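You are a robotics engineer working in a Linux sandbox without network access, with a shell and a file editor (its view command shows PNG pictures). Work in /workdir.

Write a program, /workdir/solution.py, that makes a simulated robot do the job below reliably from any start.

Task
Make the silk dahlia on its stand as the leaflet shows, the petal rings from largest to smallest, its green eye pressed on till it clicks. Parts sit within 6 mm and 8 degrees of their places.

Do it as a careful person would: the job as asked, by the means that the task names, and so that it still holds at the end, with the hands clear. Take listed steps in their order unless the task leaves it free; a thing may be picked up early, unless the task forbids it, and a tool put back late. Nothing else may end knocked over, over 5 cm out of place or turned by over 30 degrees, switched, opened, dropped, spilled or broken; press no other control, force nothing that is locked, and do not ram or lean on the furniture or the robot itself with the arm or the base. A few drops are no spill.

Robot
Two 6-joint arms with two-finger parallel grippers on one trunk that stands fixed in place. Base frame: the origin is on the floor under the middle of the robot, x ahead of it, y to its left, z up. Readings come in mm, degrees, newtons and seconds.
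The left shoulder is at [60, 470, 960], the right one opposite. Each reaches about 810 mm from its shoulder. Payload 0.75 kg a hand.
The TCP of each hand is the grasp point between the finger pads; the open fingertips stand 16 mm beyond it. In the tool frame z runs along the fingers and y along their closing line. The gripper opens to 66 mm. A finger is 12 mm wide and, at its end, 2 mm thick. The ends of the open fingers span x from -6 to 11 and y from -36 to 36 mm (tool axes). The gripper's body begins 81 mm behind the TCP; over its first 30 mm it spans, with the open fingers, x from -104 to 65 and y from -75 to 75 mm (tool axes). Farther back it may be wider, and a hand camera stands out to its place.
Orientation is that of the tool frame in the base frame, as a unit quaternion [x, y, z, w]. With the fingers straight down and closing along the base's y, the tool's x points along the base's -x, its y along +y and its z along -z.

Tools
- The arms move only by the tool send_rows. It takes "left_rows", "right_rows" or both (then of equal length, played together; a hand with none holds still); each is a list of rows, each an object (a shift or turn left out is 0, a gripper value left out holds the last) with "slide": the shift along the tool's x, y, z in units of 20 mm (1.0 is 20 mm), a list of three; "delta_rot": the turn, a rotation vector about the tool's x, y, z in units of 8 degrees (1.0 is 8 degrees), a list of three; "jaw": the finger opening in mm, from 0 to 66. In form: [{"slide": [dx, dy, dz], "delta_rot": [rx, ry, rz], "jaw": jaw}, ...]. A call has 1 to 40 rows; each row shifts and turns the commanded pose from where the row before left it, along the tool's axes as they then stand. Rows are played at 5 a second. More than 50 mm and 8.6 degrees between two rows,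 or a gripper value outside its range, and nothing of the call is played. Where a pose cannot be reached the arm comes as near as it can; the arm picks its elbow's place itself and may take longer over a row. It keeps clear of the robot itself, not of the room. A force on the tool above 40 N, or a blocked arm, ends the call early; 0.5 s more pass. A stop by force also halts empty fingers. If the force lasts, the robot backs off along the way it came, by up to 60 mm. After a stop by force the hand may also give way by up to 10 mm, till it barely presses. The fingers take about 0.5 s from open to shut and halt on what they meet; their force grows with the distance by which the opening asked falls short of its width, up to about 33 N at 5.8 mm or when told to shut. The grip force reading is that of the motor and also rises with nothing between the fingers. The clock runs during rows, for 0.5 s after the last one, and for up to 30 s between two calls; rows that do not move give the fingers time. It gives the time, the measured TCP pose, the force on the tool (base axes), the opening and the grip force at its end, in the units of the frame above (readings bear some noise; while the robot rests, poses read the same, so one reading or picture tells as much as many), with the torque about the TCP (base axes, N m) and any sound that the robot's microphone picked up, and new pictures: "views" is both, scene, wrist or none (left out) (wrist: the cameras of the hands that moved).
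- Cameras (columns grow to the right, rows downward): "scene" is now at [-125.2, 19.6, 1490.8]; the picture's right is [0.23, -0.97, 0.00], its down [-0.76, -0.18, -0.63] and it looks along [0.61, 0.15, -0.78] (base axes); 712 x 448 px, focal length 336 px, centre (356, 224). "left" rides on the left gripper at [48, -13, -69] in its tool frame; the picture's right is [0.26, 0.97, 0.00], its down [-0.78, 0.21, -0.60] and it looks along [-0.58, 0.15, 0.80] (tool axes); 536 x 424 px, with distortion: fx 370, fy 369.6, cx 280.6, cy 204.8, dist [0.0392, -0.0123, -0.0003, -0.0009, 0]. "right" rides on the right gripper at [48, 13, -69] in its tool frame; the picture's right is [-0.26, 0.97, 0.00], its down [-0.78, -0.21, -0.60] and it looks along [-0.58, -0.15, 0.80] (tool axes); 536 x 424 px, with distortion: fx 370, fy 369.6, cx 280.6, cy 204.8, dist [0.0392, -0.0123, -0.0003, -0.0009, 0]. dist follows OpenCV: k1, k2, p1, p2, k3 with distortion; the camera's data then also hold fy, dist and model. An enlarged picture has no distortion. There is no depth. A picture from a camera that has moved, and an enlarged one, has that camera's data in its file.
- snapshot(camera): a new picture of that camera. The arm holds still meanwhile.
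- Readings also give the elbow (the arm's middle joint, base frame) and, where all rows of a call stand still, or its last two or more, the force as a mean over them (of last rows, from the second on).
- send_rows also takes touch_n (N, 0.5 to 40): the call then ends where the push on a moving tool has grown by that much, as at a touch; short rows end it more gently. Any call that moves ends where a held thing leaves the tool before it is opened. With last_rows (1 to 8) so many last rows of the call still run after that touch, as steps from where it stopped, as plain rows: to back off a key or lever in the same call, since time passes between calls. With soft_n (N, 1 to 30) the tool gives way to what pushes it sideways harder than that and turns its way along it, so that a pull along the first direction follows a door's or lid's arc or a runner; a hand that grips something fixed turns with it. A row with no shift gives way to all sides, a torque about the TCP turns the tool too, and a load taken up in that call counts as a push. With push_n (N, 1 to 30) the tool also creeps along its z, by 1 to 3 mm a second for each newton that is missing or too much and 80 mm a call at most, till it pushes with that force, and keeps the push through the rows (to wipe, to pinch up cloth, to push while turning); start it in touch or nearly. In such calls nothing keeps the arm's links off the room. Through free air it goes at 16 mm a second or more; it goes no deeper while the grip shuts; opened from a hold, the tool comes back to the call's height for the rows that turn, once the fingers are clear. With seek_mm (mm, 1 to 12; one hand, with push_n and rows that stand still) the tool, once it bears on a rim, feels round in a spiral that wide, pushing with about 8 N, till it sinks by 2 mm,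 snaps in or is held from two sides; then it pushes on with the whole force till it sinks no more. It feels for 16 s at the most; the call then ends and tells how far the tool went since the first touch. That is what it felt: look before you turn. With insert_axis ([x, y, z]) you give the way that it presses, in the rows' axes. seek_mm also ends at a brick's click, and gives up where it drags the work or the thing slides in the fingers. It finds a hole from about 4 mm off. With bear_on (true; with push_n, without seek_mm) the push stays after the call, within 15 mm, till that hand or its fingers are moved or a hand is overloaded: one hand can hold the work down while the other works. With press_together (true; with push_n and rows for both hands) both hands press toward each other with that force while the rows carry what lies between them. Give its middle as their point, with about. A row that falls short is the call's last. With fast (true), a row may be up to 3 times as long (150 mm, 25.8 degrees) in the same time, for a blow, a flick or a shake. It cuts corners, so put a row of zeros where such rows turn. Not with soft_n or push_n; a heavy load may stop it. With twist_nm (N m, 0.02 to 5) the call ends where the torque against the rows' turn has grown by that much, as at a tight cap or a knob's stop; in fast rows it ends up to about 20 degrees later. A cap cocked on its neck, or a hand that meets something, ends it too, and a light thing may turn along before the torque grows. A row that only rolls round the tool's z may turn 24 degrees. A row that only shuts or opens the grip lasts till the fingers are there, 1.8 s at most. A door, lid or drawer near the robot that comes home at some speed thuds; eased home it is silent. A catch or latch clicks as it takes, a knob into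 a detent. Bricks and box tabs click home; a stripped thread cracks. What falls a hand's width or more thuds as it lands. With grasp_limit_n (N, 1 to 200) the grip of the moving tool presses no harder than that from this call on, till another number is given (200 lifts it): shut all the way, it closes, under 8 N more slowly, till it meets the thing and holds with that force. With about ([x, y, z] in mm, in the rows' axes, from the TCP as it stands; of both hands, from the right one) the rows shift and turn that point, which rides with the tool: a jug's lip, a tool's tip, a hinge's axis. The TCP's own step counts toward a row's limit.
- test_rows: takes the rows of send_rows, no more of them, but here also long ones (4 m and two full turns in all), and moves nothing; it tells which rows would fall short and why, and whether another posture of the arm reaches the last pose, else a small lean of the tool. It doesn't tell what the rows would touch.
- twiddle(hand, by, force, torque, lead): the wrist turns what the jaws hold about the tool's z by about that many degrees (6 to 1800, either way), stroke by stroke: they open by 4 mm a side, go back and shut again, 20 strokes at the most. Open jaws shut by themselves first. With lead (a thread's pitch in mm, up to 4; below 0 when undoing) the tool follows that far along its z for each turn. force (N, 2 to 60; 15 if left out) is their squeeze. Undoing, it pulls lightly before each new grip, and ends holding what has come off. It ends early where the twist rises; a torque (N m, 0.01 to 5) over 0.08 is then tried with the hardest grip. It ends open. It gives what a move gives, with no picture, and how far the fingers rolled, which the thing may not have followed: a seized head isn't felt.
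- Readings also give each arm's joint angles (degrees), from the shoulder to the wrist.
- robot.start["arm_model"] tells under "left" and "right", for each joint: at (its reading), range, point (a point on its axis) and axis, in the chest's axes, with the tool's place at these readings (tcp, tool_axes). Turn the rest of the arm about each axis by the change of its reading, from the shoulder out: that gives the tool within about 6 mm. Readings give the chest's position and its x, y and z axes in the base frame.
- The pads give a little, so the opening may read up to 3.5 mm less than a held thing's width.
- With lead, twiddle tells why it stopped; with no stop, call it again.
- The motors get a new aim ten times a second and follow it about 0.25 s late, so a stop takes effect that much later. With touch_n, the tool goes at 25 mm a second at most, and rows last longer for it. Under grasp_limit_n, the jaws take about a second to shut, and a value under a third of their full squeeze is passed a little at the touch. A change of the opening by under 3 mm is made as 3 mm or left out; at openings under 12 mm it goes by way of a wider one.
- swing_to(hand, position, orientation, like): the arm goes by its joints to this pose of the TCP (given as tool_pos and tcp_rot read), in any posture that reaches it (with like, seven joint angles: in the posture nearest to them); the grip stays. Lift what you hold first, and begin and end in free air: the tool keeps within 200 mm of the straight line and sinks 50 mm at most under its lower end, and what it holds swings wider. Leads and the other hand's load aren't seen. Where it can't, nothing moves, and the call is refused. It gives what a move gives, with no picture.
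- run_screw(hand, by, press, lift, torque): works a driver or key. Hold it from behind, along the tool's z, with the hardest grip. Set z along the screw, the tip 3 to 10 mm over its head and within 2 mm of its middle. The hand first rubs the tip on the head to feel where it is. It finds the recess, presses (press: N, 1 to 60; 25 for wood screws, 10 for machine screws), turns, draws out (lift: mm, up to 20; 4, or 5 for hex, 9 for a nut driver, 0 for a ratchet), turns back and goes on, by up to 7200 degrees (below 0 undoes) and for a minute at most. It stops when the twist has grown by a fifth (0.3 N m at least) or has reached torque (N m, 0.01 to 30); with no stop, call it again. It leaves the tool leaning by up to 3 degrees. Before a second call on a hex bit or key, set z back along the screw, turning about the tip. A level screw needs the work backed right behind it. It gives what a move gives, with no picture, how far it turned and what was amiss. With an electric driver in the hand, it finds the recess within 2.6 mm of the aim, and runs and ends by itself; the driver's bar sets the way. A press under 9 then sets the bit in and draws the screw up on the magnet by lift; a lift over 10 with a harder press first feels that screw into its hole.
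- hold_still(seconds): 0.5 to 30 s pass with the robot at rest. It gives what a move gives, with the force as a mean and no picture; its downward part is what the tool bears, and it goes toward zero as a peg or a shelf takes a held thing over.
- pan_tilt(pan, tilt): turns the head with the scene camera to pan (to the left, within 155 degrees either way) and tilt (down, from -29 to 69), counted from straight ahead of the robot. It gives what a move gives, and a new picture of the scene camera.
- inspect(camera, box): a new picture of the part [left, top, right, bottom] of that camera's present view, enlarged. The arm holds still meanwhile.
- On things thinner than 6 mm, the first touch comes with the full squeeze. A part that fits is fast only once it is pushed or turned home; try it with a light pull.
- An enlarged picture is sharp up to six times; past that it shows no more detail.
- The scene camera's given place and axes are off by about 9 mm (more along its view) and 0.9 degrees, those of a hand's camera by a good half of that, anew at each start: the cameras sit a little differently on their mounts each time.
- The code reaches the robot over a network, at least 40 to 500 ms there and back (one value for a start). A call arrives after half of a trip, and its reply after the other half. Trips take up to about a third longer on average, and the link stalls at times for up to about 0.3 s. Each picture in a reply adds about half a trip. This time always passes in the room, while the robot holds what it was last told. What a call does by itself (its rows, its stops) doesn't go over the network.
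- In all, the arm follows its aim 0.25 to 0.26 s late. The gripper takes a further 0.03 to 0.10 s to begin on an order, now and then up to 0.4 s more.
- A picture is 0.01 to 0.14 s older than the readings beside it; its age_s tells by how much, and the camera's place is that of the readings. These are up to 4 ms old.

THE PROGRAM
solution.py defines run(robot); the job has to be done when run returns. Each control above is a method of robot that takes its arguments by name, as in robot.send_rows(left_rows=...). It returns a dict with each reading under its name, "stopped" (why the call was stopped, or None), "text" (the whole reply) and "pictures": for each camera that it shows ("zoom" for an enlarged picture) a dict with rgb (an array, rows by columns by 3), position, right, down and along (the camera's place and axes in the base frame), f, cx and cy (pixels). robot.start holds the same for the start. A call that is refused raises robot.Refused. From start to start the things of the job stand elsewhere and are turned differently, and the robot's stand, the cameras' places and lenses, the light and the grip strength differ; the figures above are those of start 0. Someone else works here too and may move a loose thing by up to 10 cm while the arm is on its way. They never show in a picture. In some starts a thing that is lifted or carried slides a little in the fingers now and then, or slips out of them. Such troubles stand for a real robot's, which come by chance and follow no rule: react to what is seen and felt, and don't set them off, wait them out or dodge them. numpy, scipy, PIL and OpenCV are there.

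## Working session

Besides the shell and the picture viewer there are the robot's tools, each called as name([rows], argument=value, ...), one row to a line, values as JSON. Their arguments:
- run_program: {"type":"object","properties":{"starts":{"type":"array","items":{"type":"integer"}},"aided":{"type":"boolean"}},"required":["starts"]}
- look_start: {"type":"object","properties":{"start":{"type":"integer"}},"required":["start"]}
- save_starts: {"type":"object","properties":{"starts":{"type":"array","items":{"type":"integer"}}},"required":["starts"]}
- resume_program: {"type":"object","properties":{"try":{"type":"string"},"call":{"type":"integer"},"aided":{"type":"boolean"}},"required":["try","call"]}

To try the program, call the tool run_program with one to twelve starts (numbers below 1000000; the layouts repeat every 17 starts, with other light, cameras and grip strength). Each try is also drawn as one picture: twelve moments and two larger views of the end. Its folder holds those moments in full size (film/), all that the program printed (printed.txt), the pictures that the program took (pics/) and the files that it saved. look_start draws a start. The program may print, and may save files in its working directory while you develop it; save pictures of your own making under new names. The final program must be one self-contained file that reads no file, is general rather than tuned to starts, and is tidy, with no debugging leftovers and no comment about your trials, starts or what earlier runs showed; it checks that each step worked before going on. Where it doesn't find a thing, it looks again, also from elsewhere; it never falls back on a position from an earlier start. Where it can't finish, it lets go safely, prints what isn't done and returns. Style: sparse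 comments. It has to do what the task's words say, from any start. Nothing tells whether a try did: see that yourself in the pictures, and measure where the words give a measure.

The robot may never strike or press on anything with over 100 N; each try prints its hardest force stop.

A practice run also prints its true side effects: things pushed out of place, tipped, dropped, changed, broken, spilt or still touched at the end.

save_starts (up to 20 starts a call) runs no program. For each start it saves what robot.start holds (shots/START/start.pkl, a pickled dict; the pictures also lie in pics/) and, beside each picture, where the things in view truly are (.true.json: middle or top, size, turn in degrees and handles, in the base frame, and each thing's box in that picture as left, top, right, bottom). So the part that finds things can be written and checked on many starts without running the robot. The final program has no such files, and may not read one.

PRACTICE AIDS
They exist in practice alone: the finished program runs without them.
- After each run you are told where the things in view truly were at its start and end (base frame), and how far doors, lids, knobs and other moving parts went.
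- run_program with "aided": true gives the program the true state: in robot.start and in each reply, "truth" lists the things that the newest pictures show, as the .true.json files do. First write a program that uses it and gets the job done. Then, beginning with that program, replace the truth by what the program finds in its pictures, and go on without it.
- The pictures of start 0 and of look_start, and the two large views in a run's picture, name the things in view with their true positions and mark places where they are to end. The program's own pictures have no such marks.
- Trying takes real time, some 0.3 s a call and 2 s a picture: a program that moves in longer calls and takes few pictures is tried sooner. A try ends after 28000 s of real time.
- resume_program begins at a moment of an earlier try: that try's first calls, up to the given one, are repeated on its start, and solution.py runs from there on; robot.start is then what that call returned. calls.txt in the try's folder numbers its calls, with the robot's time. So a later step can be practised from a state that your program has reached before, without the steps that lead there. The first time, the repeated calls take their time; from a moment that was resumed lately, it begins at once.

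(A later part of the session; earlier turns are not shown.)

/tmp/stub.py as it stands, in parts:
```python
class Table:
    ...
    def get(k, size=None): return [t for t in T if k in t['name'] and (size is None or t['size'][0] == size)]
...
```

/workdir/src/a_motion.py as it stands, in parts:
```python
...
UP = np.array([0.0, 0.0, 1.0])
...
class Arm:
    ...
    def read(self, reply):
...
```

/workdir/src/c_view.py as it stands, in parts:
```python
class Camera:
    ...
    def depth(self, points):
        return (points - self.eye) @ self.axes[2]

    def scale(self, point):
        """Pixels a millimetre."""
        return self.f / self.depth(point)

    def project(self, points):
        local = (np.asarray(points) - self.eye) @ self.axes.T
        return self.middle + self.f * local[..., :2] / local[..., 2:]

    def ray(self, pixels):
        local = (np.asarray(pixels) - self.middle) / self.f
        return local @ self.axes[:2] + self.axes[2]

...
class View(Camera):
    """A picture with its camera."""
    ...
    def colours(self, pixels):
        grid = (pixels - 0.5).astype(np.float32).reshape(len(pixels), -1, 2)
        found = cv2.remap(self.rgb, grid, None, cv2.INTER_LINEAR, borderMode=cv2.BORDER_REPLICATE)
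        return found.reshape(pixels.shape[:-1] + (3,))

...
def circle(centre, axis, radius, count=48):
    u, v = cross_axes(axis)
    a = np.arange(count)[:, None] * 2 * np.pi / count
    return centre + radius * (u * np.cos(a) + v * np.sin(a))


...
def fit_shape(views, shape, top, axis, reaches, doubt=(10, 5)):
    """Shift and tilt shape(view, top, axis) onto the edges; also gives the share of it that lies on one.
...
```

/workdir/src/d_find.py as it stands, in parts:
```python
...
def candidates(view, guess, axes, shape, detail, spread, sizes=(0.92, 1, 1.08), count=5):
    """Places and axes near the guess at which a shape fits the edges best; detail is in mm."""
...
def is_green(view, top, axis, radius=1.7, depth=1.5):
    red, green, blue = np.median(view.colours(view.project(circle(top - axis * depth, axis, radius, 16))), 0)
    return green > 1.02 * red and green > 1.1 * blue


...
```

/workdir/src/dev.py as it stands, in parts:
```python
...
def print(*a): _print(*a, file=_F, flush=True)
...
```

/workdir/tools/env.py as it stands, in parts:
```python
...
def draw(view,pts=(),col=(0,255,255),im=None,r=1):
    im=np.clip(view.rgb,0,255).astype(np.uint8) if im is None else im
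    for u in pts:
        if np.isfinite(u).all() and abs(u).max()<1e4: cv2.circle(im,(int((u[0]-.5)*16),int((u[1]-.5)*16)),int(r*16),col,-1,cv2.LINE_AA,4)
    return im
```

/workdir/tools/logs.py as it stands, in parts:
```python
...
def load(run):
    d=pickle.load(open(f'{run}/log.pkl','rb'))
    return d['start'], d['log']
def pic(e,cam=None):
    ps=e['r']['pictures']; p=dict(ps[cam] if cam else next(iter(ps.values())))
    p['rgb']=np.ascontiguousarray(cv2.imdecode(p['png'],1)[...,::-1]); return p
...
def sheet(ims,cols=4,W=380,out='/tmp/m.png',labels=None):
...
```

```bash
cd /workdir; cat runs/038_start1/notes.txt | cut -c1-200 | tail -70; echo ------; cat runs/038_start2/notes.txt | cut -c1-200 | tail -80; cat tools/logs.py tools/show.py tools/env.py
```

```text
  [480] down [  0.07   0.49 -44.69] [ 0.5 -0.9  1.6] share 0.91
== put_on ['82 mm ring']
  [490]    view [-0.74 -1.84  1.59] tilt 0 24 mark 1.00
  [493]    view [-0.8  -1.75  0.82] tilt 0 64 mark 1.00
  [503] at [-0.13 -0.3   0.48] up -0.5 [ 0.3 -0.3  1.8] True tilt 0 lean 30
  [515] hover [-0.27  0.4   3.71]
  [525] down [ -0.78   0.54 -39.77] [ 0.5 -1.7  1.4] share 0.93
== put_on ['62 mm ring']
  [535]    view [-1.78 -1.27  0.69] tilt 1 22 mark 1.00
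  [538]    view [-2.18 -0.9  -0.3 ] tilt 0 75 mark 1.00
  [551] at [-0.15  0.16  0.29] up -0.3 [-1.8 -0.9  0.6] True tilt 0 lean 29
  [557] in hand [ 1.44 -0.19 26.04] moved 4.4 turned 2.2 lean 32.1 side 1.5 mark 1.00 58.5
  [564] hover [ 0.   -0.25  3.01]
  [574] down [ -0.13  -0.3  -30.51] [1.6 1.8 2.4] share 1.00
== put_on ['48 mm ring']
  [583]    view [-0.52 -0.47 -0.01] tilt 0 20 mark 1.00
  [586]    view [-0.24 -0.09 -0.5 ] tilt 0 70 mark 1.00
  [599] at [-0.36 -0.14  0.59] up -0.7 [-0.2  0.3  0.8] True tilt 0 lean 29
  [611] hover [-0.04 -0.31  5.66]
  [620] down [ -0.29  -0.42 -19.99] [-0.9 -3.1  0.6] share 0.96
== put_on ['stamen crown']
  [629]    view [-0.24 -0.14  2.78] tilt 0 20 mark 0.96
  [632]    view [0.01 0.3  2.34] tilt 0 71 mark 0.85
  [641] at [-0.63 -1.12  0.29] up -0.6 [ 0.2 -0.3  2. ] True tilt 0 lean 29
  [643] in hand [ 3.13  0.64 19.4 ] moved 2.2 turned 0.9 lean 28.4 side 0.0 mark 0.92 27.6
  [655] hover [0.32 0.25 5.92]
  [663] down [  0.83   0.14 -11.62] [6.1 5.  0.7] share 0.95
== put_on ['eye']
  [672]    view [ -1.12   0.06 -23.68] tilt 178 178 mark 0.98
  [675]    view [ -0.32   0.43 -24.41] tilt 180 180 mark 1.00
  [686] at [-0.69  0.13  0.73] up -1.0 [-2.3  1.1  2.3] True tilt 180 lean 138
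  [688] in hand [-1.89 -3.39 23.88] moved 4.6 turned 17.4 lean -144.4 side -15.9 mark 0.65 15.0
  [690] TROUBLE the eye lay upside down
  [695] set down eye [ 400.   -130.    746.59] tilt 106
  [715] SURVEY eye [ 593. -478.  762.] [406.0, -134.0, 748.0] 88
  [720]    view [ -7.74   3.39 -16.06] tilt 92 92 mark 0.95
  [723]    view [ -7.21   3.76 -15.32] tilt 87 87 mark 0.75
  [726]    view [ -7.01   3.74 -15.78] tilt 86 86 mark 0.90
  [726] TROUBLE a place is out of the right hand's reach
  [746]    view [ -7.52   3.47 -15.99] tilt 92 92 mark 0.93
  [749]    view [ -7.26   3.98 -15.62] tilt 85 85 mark 0.75
  [752]    view [ -7.14   3.8  -15.46] tilt 86 86 mark 0.94
  [752] TROUBLE a place is out of the right hand's reach
  [772]    view [ -7.62   3.62 -16.27] tilt 93 93 mark 0.93
  [775]    view [ -7.34   3.77 -15.61] tilt 85 85 mark 0.75
  [778]    view [ -7.1    3.76 -15.47] tilt 86 86 mark 0.94
  [778] TROUBLE a place is out of the right hand's reach
  [798]    view [ -7.64   3.78 -16.56] tilt 93 93 mark 0.94
  [801]    view [ -7.5    4.07 -15.51] tilt 85 85 mark 0.71
  [804]    view [ -7.14   3.87 -15.57] tilt 86 86 mark 0.94
  [804] TROUBLE a place is out of the right hand's reach
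  [824]    view [ -7.58   3.55 -15.97] tilt 93 93 mark 0.93
  [827]    view [ -7.49   3.84 -15.2 ] tilt 86 86 mark 0.64
  [830]    view [ -7.05   3.86 -15.42] tilt 86 86 mark 0.94
  [830] TROUBLE a place is out of the right hand's reach
Traceback (most recent call last):
  File "solution.py", line 1419, in run
    _run(SPY)
    ~~~~^^^^^
  File "solution.py", line 1351, in run
    Job(robot).work()
    ~~~~~~~~~~~~~~~^^
  File "solution.py", line 1345, in work
    self.attempt(self.put_on, part)
    ~~~~~~~~~~~~^^^^^^^^^^^^^^^^^^^
  File "solution.py", line 1330, in attempt
    raise Trouble(reason)
<run_path>.Trouble: a place is out of the right hand's reach

END calls 830 cpu 61
------
  [423] down [  0.14   0.61 -45.26] [ 0.9 -1.4  2.5] share 0.93
== put_on ['110 mm ring']
  [432]    view [-6.27  4.86 -2.12] tilt 19 22 mark 1.00
  [435]    view [-6.45  5.01 -2.5 ] tilt 22 74 mark 1.00
  [443] at [-0.55  0.18 -0.75] up 0.4 [ 1.1 -0.4  1.6] True tilt 22 lean 29
  [445] in hand [ 3.17 -0.08 13.  ] moved 0.4 turned 2.7 lean 28.8 side 2.4 mark 0.40 12.6
  [447] in hand [ 3.34 -0.11 12.75] moved 0.3 turned 1.8 lean 30.6 side 2.8 mark 0.46 12.6
  [462] hover [-0.35 -0.2  -2.16]
  [473] down [ -0.5    0.44 -45.69] [-0.4 -0.1  2.4] share 0.91
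== put_on ['96 mm ring']
  [483]    view [-6.24  4.48 -0.79] tilt 27 32 mark 1.00
  [486]    view [-6.5   4.49 -0.79] tilt 27 32 mark 1.00
  [496] at [ 0.24 -0.02  0.57] up -0.4 [-2.3  0.1  1.7] True tilt 27 lean 30
  [508] in hand [ 3.24 -0.16 13.53] moved 0.1 turned 4.5 lean 25.9 side 0.5 mark 0.72 12.5
  [508] hover [-0.34 -0.25  5.86]
  [520] down [ -0.11   0.03 -44.06] [ 0.7 -0.3  1.8] share 1.00
== put_on ['82 mm ring']
  [530]    view [-6.09  6.04 -1.83] tilt 4 3 mark 1.00
  [533]    view [-6.73  5.95 -1.76] tilt 1 60 mark 1.00
  [541] at [-0.5   0.5   0.45] up -0.6 [-3.5  1.   2.4] True tilt 0 lean 30
  [547] in hand [ 2.64 -0.19 13.04] moved 0.3 turned 3.4 lean 34.7 side -1.9 mark 0.60 12.5
  [554] hover [-0.44  0.09  3.58]
  [565] down [ -1.22  -0.24 -39.96] [-1.5  0.8  2. ] share 0.93
== put_on ['62 mm ring']
  [573]    sight stem's tip [479.27  27.28 920.57] share 0.00
  [573] TROUBLE the stem's tip is not where it was expected
  [592]    sight stem's tip [480.37  27.02 922.93] share 0.53
  [595]    view [-2.71  2.51 -1.15] tilt 5 5 mark 1.00
  [598]    view [-3.38  2.05 -0.95] tilt 1 60 mark 1.00
  [609] at [ 0.08  0.2  -0.67] up 0.6 [-0.3 -1.6  1.8] True tilt 0 lean 29
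  [611] in hand [-1.74  0.87 25.69] moved 1.3 turned 2.3 lean 29.9 side -1.9 mark 1.00 58.5
  [621] hover [0.15 0.38 3.86]
  [632] down [ -0.75  -0.57 -30.32] [0.9 2.1 1.3] share 0.00
  [632] MISS [ -0.75  -0.57 -30.32] [0.9 2.1 1.3]
  [638]    sight stem's tip [480.3   27.17 920.57] share 0.00
  [638] TROUBLE the stem's tip is not where it was expected
  [643] set down 62 mm ring [ 540.   -480.    741.76] tilt 2
  [662] SURVEY 62 mm ring [ 321. -212.  757.] [541.0, -484.0, 754.0] 0
  [665]    sight stem's tip [480.85  25.34 933.02] share 0.47
  [668]    view [-1.69  3.54 -8.86] tilt 8 2 mark 1.00
  [671]    view [-2.12  3.88 -8.28] tilt 1 60 mark 1.00
  [683] at [-0.41  0.24  0.27] up -0.4 [ 2.1 -0.3  1.6] True tilt 0 lean 29
  [695] hover [0.07 0.03 8.  ]
  [707] down [ -0.69  -0.55 -30.01] [2.6 2.5 1. ] share 0.95
== put_on ['48 mm ring']
  [717]    view [-2.45  3.28 -0.91] tilt 7 4 mark 1.00
  [720]    view [-2.94  3.28 -0.57] tilt 1 62 mark 1.00
  [733] at [-1.02 -0.68  2.47] up -2.6 [-1.8 -1.5  1.9] True tilt 0 lean 29
  [735] in hand [ 1.01 -0.18 19.47] moved 1.1 turned 1.4 lean 30.3 side 0.3 mark 1.00 47.5
  [745] hover [ 0.13 -0.22  5.14]
  [755] down [  0.4    0.16 -20.06] [1.4 0.6 1.9] share 0.93
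  [758] HEARD thud
== put_on ['stamen crown']
  [762]    sight stem's tip [480.2   26.98 920.57] share 0.00
  [762] TROUBLE the stem's tip is not where it was expected
  [781]    sight stem's tip [480.2   26.98 920.57] share 0.00
  [781] TROUBLE the stem's tip is not where it was expected
  [800]    sight stem's tip [480.2   26.98 920.57] share 0.00
  [800] TROUBLE the stem's tip is not where it was expected
  [819]    sight stem's tip [480.2   26.98 920.57] share 0.00
  [819] TROUBLE the stem's tip is not where it was expected
  [838]    sight stem's tip [480.2   26.98 920.57] share 0.00
  [838] TROUBLE the stem's tip is not where it was expected
  [857]    sight stem's tip [480.2   26.98 920.57] share 0.00
  [857] TROUBLE the stem's tip is not where it was expected
Traceback (most recent call last):
  File "solution.py", line 1419, in run
    _run(SPY)
    ~~~~^^^^^
  File "solution.py", line 1351, in run
    Job(robot).work()
    ~~~~~~~~~~~~~~~^^
  File "solution.py", line 1345, in work
    self.attempt(self.put_on, part)
    ~~~~~~~~~~~~^^^^^^^^^^^^^^^^^^^
  File "solution.py", line 1330, in attempt
    raise Trouble(reason)
<run_path>.Trouble: the stem's tip is not where it was expected

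END calls 857 cpu 50
import pickle, cv2, glob, numpy as np
def load(run):
    d=pickle.load(open(f'{run}/log.pkl','rb'))
    return d['start'], d['log']
def pic(e,cam=None):
    ps=e['r']['pictures']; p=dict(ps[cam] if cam else next(iter(ps.values())))
    p['rgb']=np.ascontiguousarray(cv2.imdecode(p['png'],1)[...,::-1]); return p
def last(start='*'): return sorted(glob.glob(f'runs/*_start{start}'))[-1]
def sheet(ims,cols=4,W=380,out='/tmp/m.png',labels=None):
    ims=[cv2.resize(m,(W,int(m.shape[0]*W/m.shape[1])),interpolation=cv2.INTER_AREA) for m in ims]
    H=max(m.shape[0] for m in ims); rows=(len(ims)+cols-1)//cols
    o=np.zeros((rows*H,cols*W,3),np.uint8)
    for i,m in enumerate(ims):
        if m.ndim==2: m=np.dstack([m]*3)
        o[(i//cols)*H:(i//cols)*H+m.shape[0],(i%cols)*W:(i%cols+1)*W]=m
        if labels: cv2.putText(o,str(labels[i]),((i%cols)*W+2,(i//cols)*H+12),0,.42,(0,255,255),1,cv2.LINE_AA)
    cv2.imwrite(out,o[...,::-1])
def plot(panels,out='/tmp/m.png',W=1400,H=300):
    ims=[]
    for x,Y,name in panels:
        im=np.full((H,W,3),255,np.uint8); x=np.array(x,float); Y=np.array(Y,float).reshape(len(x),-1); lo,hi=Y.min(),Y.max()
        X=(40+(x-x.min())/np.ptp(x)*(W-50)).astype(int)
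        for v in np.linspace(lo,hi,7):
            y=int(H-10-(v-lo)/(hi-lo)*(H-20)); cv2.line(im,(40,y),(W,y),(220,220,220)); cv2.putText(im,'%.1f'%v,(0,y+4),0,.4,(0,0,0))
        for k in range(0,len(x),max(1,len(x)//14)): cv2.putText(im,'%g'%x[k],(X[k],H-2),0,.4,(0,0,0))
        for k,c in zip(range(Y.shape[1]),[(0,0,255),(0,160,0),(255,0,0),(0,160,220),(200,0,200),(0,0,0)]):
            P=np.c_[X,(H-10-(Y[:,k]-lo)/(hi-lo)*(H-20)).astype(int)]
            cv2.polylines(im,[P],False,c,1,cv2.LINE_AA)
            for p in P: cv2.circle(im,tuple(map(int,p)),2,c,-1)
        cv2.putText(im,name,(60,14),0,.5,(0,0,0)); ims.append(im)
    cv2.imwrite(out,np.vstack(ims))
import sys
exec(open('/workdir/tools/env.py').read())
s,L=load(sys.argv[1] if '/' in sys.argv[1] else last(sys.argv[1]))
a,b=int(sys.argv[2]),int(sys.argv[3]); cols=int(sys.argv[4]) if len(sys.argv)>4 else 4
ims=[];lab=[]
for e in L:
    if a<=e['n']<=b and e['r']['pictures']:
        ims.append(pic(e)['rgb']); lab.append(f"{e['n']} {e['tag'] or ''}")
sheet(ims,cols,1400//cols,labels=lab)
import sys,glob; sys.path.insert(0,'/workdir/tools')
from logs import *
for f in sorted(glob.glob('/workdir/src/[a-z]_*.py')): exec(compile(open(f).read(),f,'exec'))
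np.set_printoptions(precision=2,suppress=True,linewidth=200)
def draw(view,pts=(),col=(0,255,255),im=None,r=1):
    im=np.clip(view.rgb,0,255).astype(np.uint8) if im is None else im
    for u in pts:
        if np.isfinite(u).all() and abs(u).max()<1e4: cv2.circle(im,(int((u[0]-.5)*16),int((u[1]-.5)*16)),int(r*16),col,-1,cv2.LINE_AA,4)
    return im
```

```bash
cd /workdir; head -75 runs/038_start2/notes.txt | cut -c1-180 | head -60; python3 tools/show.py runs/038_start2 565 765 7
```

```text
== calibrate ['left']
  [44] calibrated left 124 mm ring 11 [-0.    0.59 -0.27 -2.01  2.48 -0.41] scatter 0.26
tip left [ 3.14  0.03 17.5 ] 0.5598455598455598
== calibrate ['right']
  [84] calibrated right calyx 11 [ 0.    0.07  0.03  1.5   0.29 -1.92] scatter 0.23
tip right [ 2.79 -0.11 17.85] 0.736
== align []
  [102] waists [ 1.14 -0.07] 775.9260202017898 777.7372755889354
== set_stem []
  [116]    sight stem's tip [ 538.27 -330.03  926.  ] share 0.00
  [116] TROUBLE the stem's tip is not where it was expected
  [145] stem tilt 2.0 [-0.04  0.52 -0.22]
  [147] stem in hand [18.01 -0.03 -2.29] 3.5
  [149] stem in hand [18.    0.17 -2.28] 3.5
  [151] stem in hand [17.99  0.12 -2.26] 3.5
  [156] foot [-3.27  0.73 28.  ] miss 0.29 [-0.53 -1.1   2.69]
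  [161] foot [ 1.17  1.06 11.79] miss 0.17 [-0.59  0.71 -0.92]
  [165] foot [ 0.31 -0.62  6.42] miss 0.17 [-0.49 -0.29  0.15]
  [170] planted [3.39 2.04 0.51] [5.9 3.6 8.1]
  [171] TROUBLE the stem doesn't go into the stand
  [186] stem in hand [17.86  0.07 -2.03] 3.5
  [188] stem in hand [17.77  0.1  -2.21] 3.5
  [193] foot [ 6.17 -7.78 14.76] miss 0.15 [ 1.09 -1.77  1.47]
  [198] foot [ 0.79  0.79 13.31] miss 0.15 [-0.85  0.11  0.61]
  [202] foot [ 0.76 -0.1   6.9 ] miss 0.21 [0.51 0.21 0.21]
  [211] planted [  1.15   1.56 -27.48] [ 0.6 -0.8  2.7]
  [218] tip [ -1.26   2.69 142.84]
== put_on ['first leaf collar']
  [230]    view [-2.85  5.93 -8.07] tilt 14 26 mark 1.00
  [233]    view [-2.89  5.99 -8.08] tilt 14 74 mark 1.00
  [242] at [-0.53  0.75  0.07] up -0.3 [1.7 0.8 2.2] True tilt 14 lean 29
  [257] hover [ 0.44 -0.12  1.61]
  [269] down [  0.34   0.52 -44.39] [0.6 1.  1.8] share 0.90
== put_on ['second leaf collar']
  [279]    view [-3.43  4.63 -1.37] tilt 1 14 mark 1.00
  [282]    view [-3.61  4.28 -1.56] tilt 0 62 mark 1.00
  [293] at [-1.12 -0.42  0.51] up -1.0 [0.9 0.5 1.1] True tilt 0 lean 29
  [305] in hand [ 4.35  0.09 10.24] moved 0.0 turned 4.9 lean 24.9 side 6.0 mark 0.86 11.6
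  [312] hover [-0.15 -0.22 -1.46]
  [322] down [ -1.11  -0.85 -46.7 ] [2.4 2.4 0.6] share 0.97
== put_on ['calyx']
  [332]    view [-2.89  3.99 -0.27] tilt 2 9 mark 1.00
  [335]    view [-3.36  3.97 -0.15] tilt 1 55 mark 1.00
  [346] at [-0.24  0.42  1.11] up -1.1 [-2.7 -1.9  1.7] True tilt 0 lean 29
  [359] in hand [ 3.18  0.08 10.6 ] moved 0.2 turned 4.5 lean 31.4 side 7.3 mark 0.93 12.5
  [360] hover [ 0.19 -0.34  4.71]
  [376] down [  0.67   1.28 -41.98] [-1.4  0.   2.5] share 0.96
== put_on ['124 mm ring']
  [386]    view [-8.13  5.7  -0.23] tilt 4 4 mark 0.98
  [389]    view [-8.48  5.72 -0.73] tilt 1 60 mark 1.00
  [398] at [ 0.68  0.39 -0.41] up 0.7 [-3.4 -0.7  0.8] True tilt 0 lean 29
  [411] hover [-0.37 -0.05  3.19]
  [423] down [  0.14   0.61 -45.26] [ 0.9 -1.4  2.5] share 0.93
== put_on ['110 mm ring']
  [432]    view [-6.27  4.86 -2.12] tilt 19 22 mark 1.00
  [435]    view [-6.45  5.01 -2.5 ] tilt 22 74 mark 1.00
  [443] at [-0.55  0.18 -0.75] up 0.4 [ 1.1 -0.4  1.6] True tilt 22 lean 29
  [445] in hand [ 3.17 -0.08 13.  ] moved 0.4 turned 2.7 lean 28.8 side 2.4 mark 0.40 12.6
  [447] in hand [ 3.34 -0.11 12.75] moved 0.3 turned 1.8 lean 30.6 side 2.8 mark 0.46 12.6
  [462] hover [-0.35 -0.2  -2.16]
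```

View /tmp/m.png

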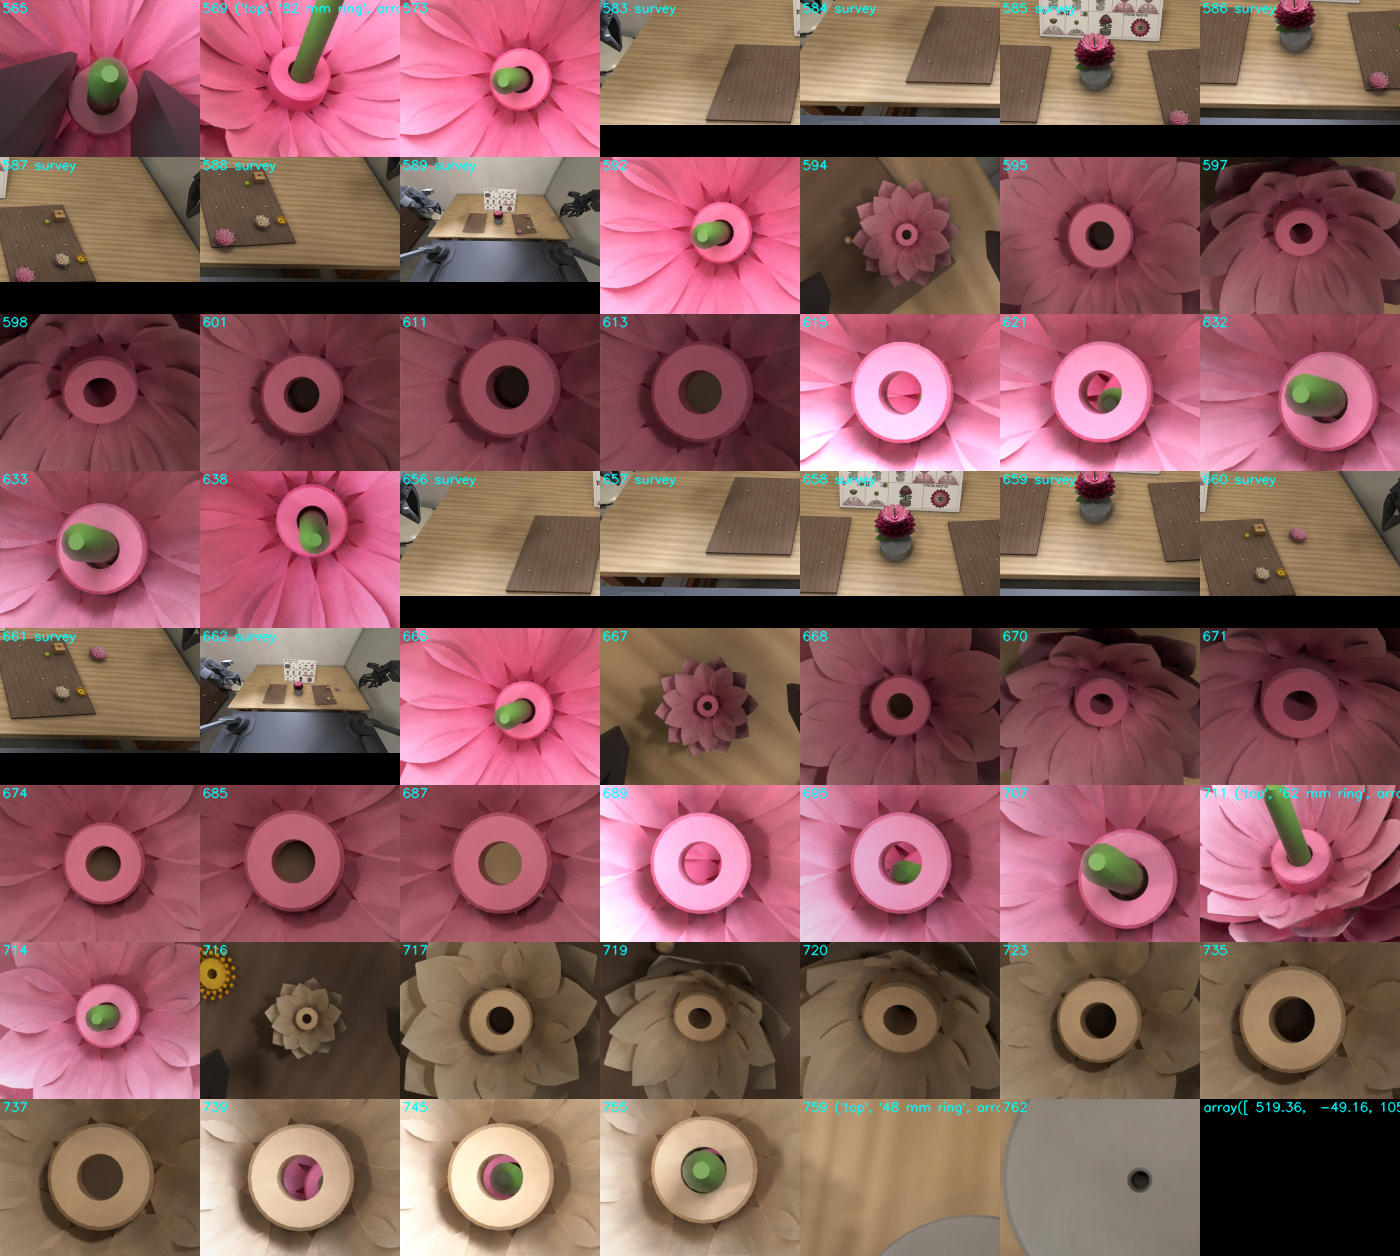

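```bash
cd /workdir; cat > /tmp/a.py <<'E'
exec(open('/workdir/tools/env.py').read())
s,L=load('runs/038_start2')
for e in L:
    if 752<=e['n']<=760:
        r=e['r']; a=e['args']
        rows=a.get('right_rows') or a.get('left_rows')
        print(e['n'],e['call'],[k for k in a], len(rows) if rows else '', rows[0].get('jaw') if rows else '', r.get('t'), r.get('right_tool_pos'), r.get('right_tcp_rot'), r.get('right_gripper_width'), r.get('right_contact_force'), r.get('right_joint angles'), r.get('heard'))
        if e['n']==758:
            for w in rows: print('    ',np.round(w.get('slide',0),2),np.round(w.get('delta_rot',0),2))
        for t in r.get('truth',[]):
            if '48' in str(t['size']) or 'stem' in t['name']: print('       ',t['name'],t['centre'],t.get('tilt'))
E
python3 /tmp/a.py
```

```text
752 send_rows ['right_rows'] 3 None 1139.2 [479.4, 15.6, 932.9] [0.798, 0.549, 0.222, -0.117] 47.5 [2.0, 1.7, 2.8] [46.9, 43.4, 0.0, 52.2, 8.9, 56.5, 154.7] None
        dahlia stem [485.0, 21.0, 835.0] 1
        dahlia calyx [485.0, 22.0, 844.0] 1
        petal ring [485.0, 23.0, 920.0] 2
753 send_rows ['right_rows'] 2 None 1140.2 [478.2, 16.5, 930.0] [0.795, 0.552, 0.221, -0.119] 47.5 [0.3, 1.5, 0.9] [46.9, 43.4, 0.0, 52.8, 9.5, 55.9, 154.0] None
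        dahlia stem [485.0, 21.0, 835.0] 2
        dahlia calyx [485.0, 22.0, 844.0] 2
        petal ring [484.0, 24.0, 917.0] 2
754 send_rows ['right_rows'] 2 None 1141.2 [479.7, 16.5, 928.1] [0.795, 0.552, 0.224, -0.117] 47.5 [1.4, 0.6, 1.9] [46.9, 43.6, 0.0, 53.0, 9.2, 55.5, 154.0] None
        dahlia stem [485.0, 21.0, 835.0] 1
        dahlia calyx [486.0, 22.0, 844.0] 1
        petal ring [485.0, 23.0, 915.0] 2
755 inspect ['camera', 'box']   None None None None None None None
        dahlia stem [485.0, 21.0, 835.0] 1
        dahlia calyx [486.0, 22.0, 844.0] 1
        petal ring [485.0, 23.0, 915.0] 2
756 send_rows ['right_rows'] 2 60.0 1142.7 [479.0, 15.7, 925.9] [0.796, 0.552, 0.22, -0.116] 60.3 [-3.9, -4.1, -0.7] [46.9, 43.7, 0.0, 53.0, 9.2, 55.7, 154.0] None
        dahlia stem [485.0, 21.0, 835.0] 1
        dahlia calyx [486.0, 21.0, 844.0] 2
        petal ring [484.0, 23.0, 911.0] 9
757 send_rows ['right_rows'] 7 None 1144.7 [478.6, 14.7, 964.9] [0.798, 0.552, 0.213, -0.115] 60.3 [-3.5, -3.1, -2.1] [46.9, 43.6, 0.0, 45.5, 8.3, 64.1, 155.6] None
        dahlia stem [487.0, 20.0, 869.0] 4
        dahlia calyx [487.0, 20.0, 878.0] 4
        petal ring [482.0, 24.0, 950.0] 11
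758 send_rows ['right_rows'] 15 60.0 1148.4 [504.5, -25.3, 961.6] [0.557, 0.708, 0.264, -0.345] 60.3 [-7.7, -3.4, -0.6] [31.3, 49.2, 0.0, 45.5, 51.3, 73.8, 97.6] thud
     [-0.13 -0.01  0.22] [ 0.02 -0.02 -0.  ]
     [ 0.68  0.08 -1.33] [-0.01 -0.    0.02]
     [ 0.14  0.02 -0.28] [-0. -0.  0.]
     [-0.47  0.07  0.34] [ 0.6   0.03 -0.43]
     [-0.28  0.14  0.1 ] [ 0.51  0.17 -0.42]
     [-0.24  0.14  0.01] [ 0.48  0.26 -0.42]
     [-0.21  0.14 -0.08] [ 0.43  0.33 -0.42]
     [-0.17  0.15 -0.17] [ 0.37  0.41 -0.43]
     [-0.13  0.16 -0.26] [ 0.31  0.47 -0.44]
     [-0.09  0.18 -0.35] [ 0.23  0.52 -0.45]
     [-0.05  0.2  -0.44] [ 0.15  0.56 -0.46]
     [-0.    0.05  0.04] [-0.11  0.04 -0.08]
     [-1.5   0.01  1.17] [ 0.06 -0.03  0.06]
     0 0
     0 0
        dahlia stem [321.0, 48.0, 776.0] 67
        dahlia calyx [325.0, 56.0, 779.0] 67
        petal ring [350.0, 164.0, 757.0] 168
759 inspect ['camera', 'box']   None None None None None None None
        dahlia stem [321.0, 48.0, 776.0] 67
        dahlia calyx [325.0, 56.0, 779.0] 67
        petal ring [350.0, 164.0, 757.0] 168
760 send_rows ['right_rows'] 40 60.0 1157.2 [476.1, 17.8, 999.8] [0.953, 0.175, 0.233, -0.087] 60.3 [2.3, 4.0, -0.2] [52.7, 44.9, 0.0, 36.5, -10.9, 71.8, -147.2] None
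        dahlia stem [321.0, 48.0, 776.0] 67
        dahlia calyx [325.0, 56.0, 779.0] 67
        petal ring [350.0, 164.0, 757.0] 168
```

```bash
cd /workdir; cat > /tmp/a.py <<'E'
exec(open('/workdir/tools/env.py').read())
s,L=load('runs/038_start2')
ims=[]
for n in (116,573,592,632,638,665,707):
    e=L[n-1]; v=View(pic(e))
    t=[t for t in e['r']['truth'] if 'stem' in t['name']]
    tip=np.array(t[0]['centre'])+UP*89
    g=v.eye+v.ray(v.size/2)*v.depth(tip)
    im=draw(v)
    print(n,'scale',v.scale(g))
    for top,axis in candidates(v,g,[UP],tip_lines,0.14,9,(0.96,1,1.04),8):
        f=fit_shape([v],tip_lines,top,axis,(max(4,int(1.5*.14*v.scale(g))),2,2),(0.02*v.depth(g),3))
        print('   ',v.project(top),'%.2f'%f[2],is_green(v,*f[:2]),np.median(v.colours(v.project(circle(f[0]-f[1]*1.5,f[1],1.7,16))),0))
        draw(v,[v.project(top)],im=im,r=3)
    ims.append(im)
sheet(ims,4,380)
E
python3 /tmp/a.py
```

```text
116 scale 16.41829398852744
    [331.98 270.15] 0.87 False [104.9   80.61  61.84]
    [343.47 295.43] 0.45 False [91.42 72.26 56.84]
    [352.66 325.31] 0.52 False [103.39  80.17  63.7 ]
    [394.04 244.86] 0.44 False [105.38  82.29  61.99]
    [368.75 297.73] 0.57 False [90.83 77.28 58.33]
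    [311.29 297.73] 0.37 False [110.73  84.99  67.2 ]
573 scale 15.483518564529444
    [276.31 218.09] 1.00 False [115.09 116.63  75.87]
    [276.31 202.92] 0.36 False [142.6  141.14 104.36]
    [287.15 322.13] 0.56 False [199.88  71.4  101.78]
    [304.49  98.88] 0.53 False [192.82  63.08  93.  ]
    [302.32 259.28] 0.59 False [227.75 100.08 134.39]
    [302.32 200.75] 0.40 False [128.   119.19  80.35]
    [297.99 306.96] 0.51 False [196.66  72.17 100.94]
    [319.66 200.75] 0.50 False [126.37 121.04  80.4 ]
592 scale 15.18889317320278
    [275.53 213.71] 0.99 False [121.9  121.18  79.42]
    [277.65 194.57] 0.45 False [145.46 139.63 107.03]
    [307.43 249.86] 0.37 False [233.44 104.09 139.64]
    [305.31 296.64] 0.55 False [195.12  69.57  97.96]
    [303.17  92.5 ] 0.54 False [187.24  60.38  90.47]
    [296.8  307.27] 0.54 False [209.73  72.42 106.54]
    [303.18 211.58] 0.51 True [123.09 126.04  76.4 ]
    [279.79 288.13] 0.51 False [197.3   72.06 101.45]
632 scale 25.796359844226362
    [269.33 214.77] 0.97 False [114.07 102.02  79.32]
    [316.27 232.83] 0.39 False [94.9  84.92 65.58]
    [323.49 297.83] 0.52 False [199.23 106.74 133.07]
    [312.66 196.72] 0.47 True [120.67 123.17  84.2 ]
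    [269.33 297.82] 0.46 False [166.67  84.76 103.49]
    [327.1  279.77] 0.44 False [148.65  92.46 102.48]
    [276.55 319.49] 0.47 False [173.34  90.35 110.37]
    [363.21 218.39] 0.38 False [147.3  121.02 105.44]
638 scale 15.845950896612226
    [307.15 185.25] 0.99 False [100.01 101.23  66.43]
    [287.18 138.66] 0.46 False [89.83 72.41 56.38]
    [282.75 189.68] 0.43 True [113.19 132.92  85.18]
    [178.49 178.58] 0.53 False [154.92  49.04  76.08]
    [302.71 154.19] 0.51 True [107.59 117.41  68.71]
    [240.59 125.34] 0.40 False [223.4  102.59 142.76]
    [367.05 176.38] 0.42 False [136.81  77.13  84.11]
    [378.14 220.75] 0.56 False [187.26  67.13 103.64]
665 scale 14.359042888814265
    [280.41 241.93] 1.00 False [117.87 117.14  76.28]
    [310.57 111.24] 0.51 False [189.53  62.05  90.85]
    [296.48 306.27] 0.46 False [195.69  68.91 101.54]
    [282.42 223.84] 0.55 False [142.3  138.44  96.82]
    [286.43 300.24] 0.44 False [197.28  68.05  98.45]
    [308.54 310.29] 0.54 False [192.36  70.36  98.7 ]
    [298.49 318.33] 0.46 False [193.8   63.94  93.33]
    [306.54 235.9 ] 0.56 True [116.39 125.09  72.46]
707 scale 26.44932241208805
    [261.1  205.33] 0.95 True [110.32 118.12  77.44]
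    [353.67 242.35] 0.57 True [ 95.23 111.33  63.97]
    [205.55 309.01] 0.44 False [169.05  89.24 113.67]
    [246.28 286.79] 0.50 False [134.89  81.72  80.21]
    [275.9  331.23] 0.47 False [172.76  82.72 105.6 ]
    [305.54 101.65] 0.47 False [169.99  77.46  98.35]
    [272.2 297.9] 0.53 False [201.89 113.35 138.26]
    [190.74 209.04] 0.57 False [173.67 105.11 113.89]
```

View /tmp/m.png

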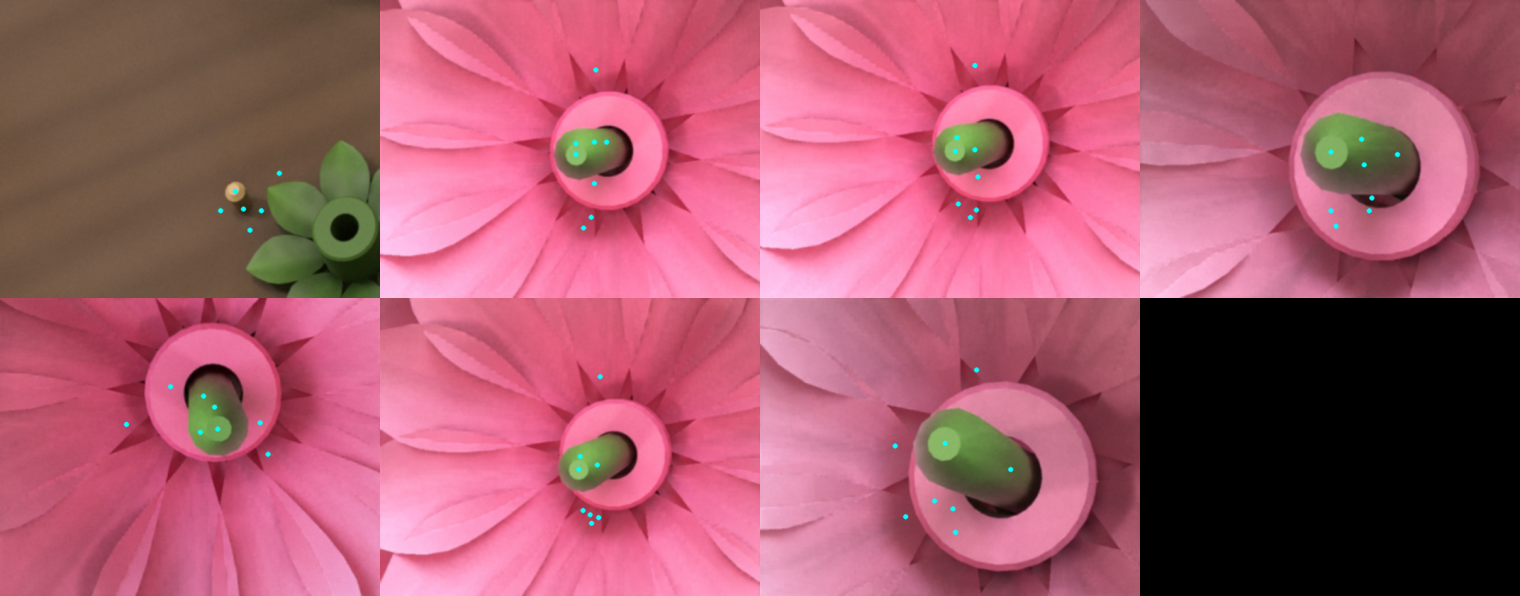

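```bash
cd /workdir; python3 tools/show.py runs/038_start2 112 172 7; python3 - <<'E'
import pickle
d=pickle.load(open('/workdir/runs/038_start2/log.pkl','rb'))
for e in d['log'][164:171]:
    r=e['r']
    if e['call']=='send_rows': print(e['n'],r['right_tool_pos'],r['right_contact_force'],r['right_joint angles'],[ (t['centre']) for t in r.get('truth',[]) if 'stem' in t['name'] or 'stand' in t['name']])
E
```

```text
166 [483.8, 8.5, 943.4] [6.4, 4.5, 0.0] [37.8, 48.0, 0.0, 47.1, 40.4, 66.6, 108.3] [[486.0, 19.0, 760.0], [484.0, 19.0, 873.0]]
167 [484.4, 8.3, 943.6] [0.9, 0.4, -1.5] [37.7, 48.0, 0.0, 47.1, 40.4, 66.6, 108.0] [[486.0, 19.0, 760.0], [485.0, 18.0, 874.0]]
168 [485.6, 8.4, 941.9] [5.9, 4.4, 0.8] [37.7, 48.0, 0.0, 47.5, 40.4, 65.9, 107.4] [[486.0, 19.0, 760.0], [487.0, 18.0, 872.0]]
169 [485.9, 7.7, 938.7] [-1.6, -0.5, 0.5] [37.6, 48.0, 0.0, 48.2, 40.8, 65.3, 107.0] [[486.0, 19.0, 760.0], [487.0, 18.0, 869.0]]
170 [486.1, 7.7, 938.5] [5.9, 3.6, 8.1] [37.5, 47.6, 0.0, 49.2, 41.4, 64.5, 106.4] [[486.0, 19.0, 760.0], [487.0, 18.0, 869.0]]
171 [487.0, 7.3, 976.0] [1.0, 0.9, -2.7] [37.6, 46.7, 0.0, 43.5, 39.2, 69.2, 111.5] [[486.0, 19.0, 760.0], [488.0, 17.0, 906.0]]
```

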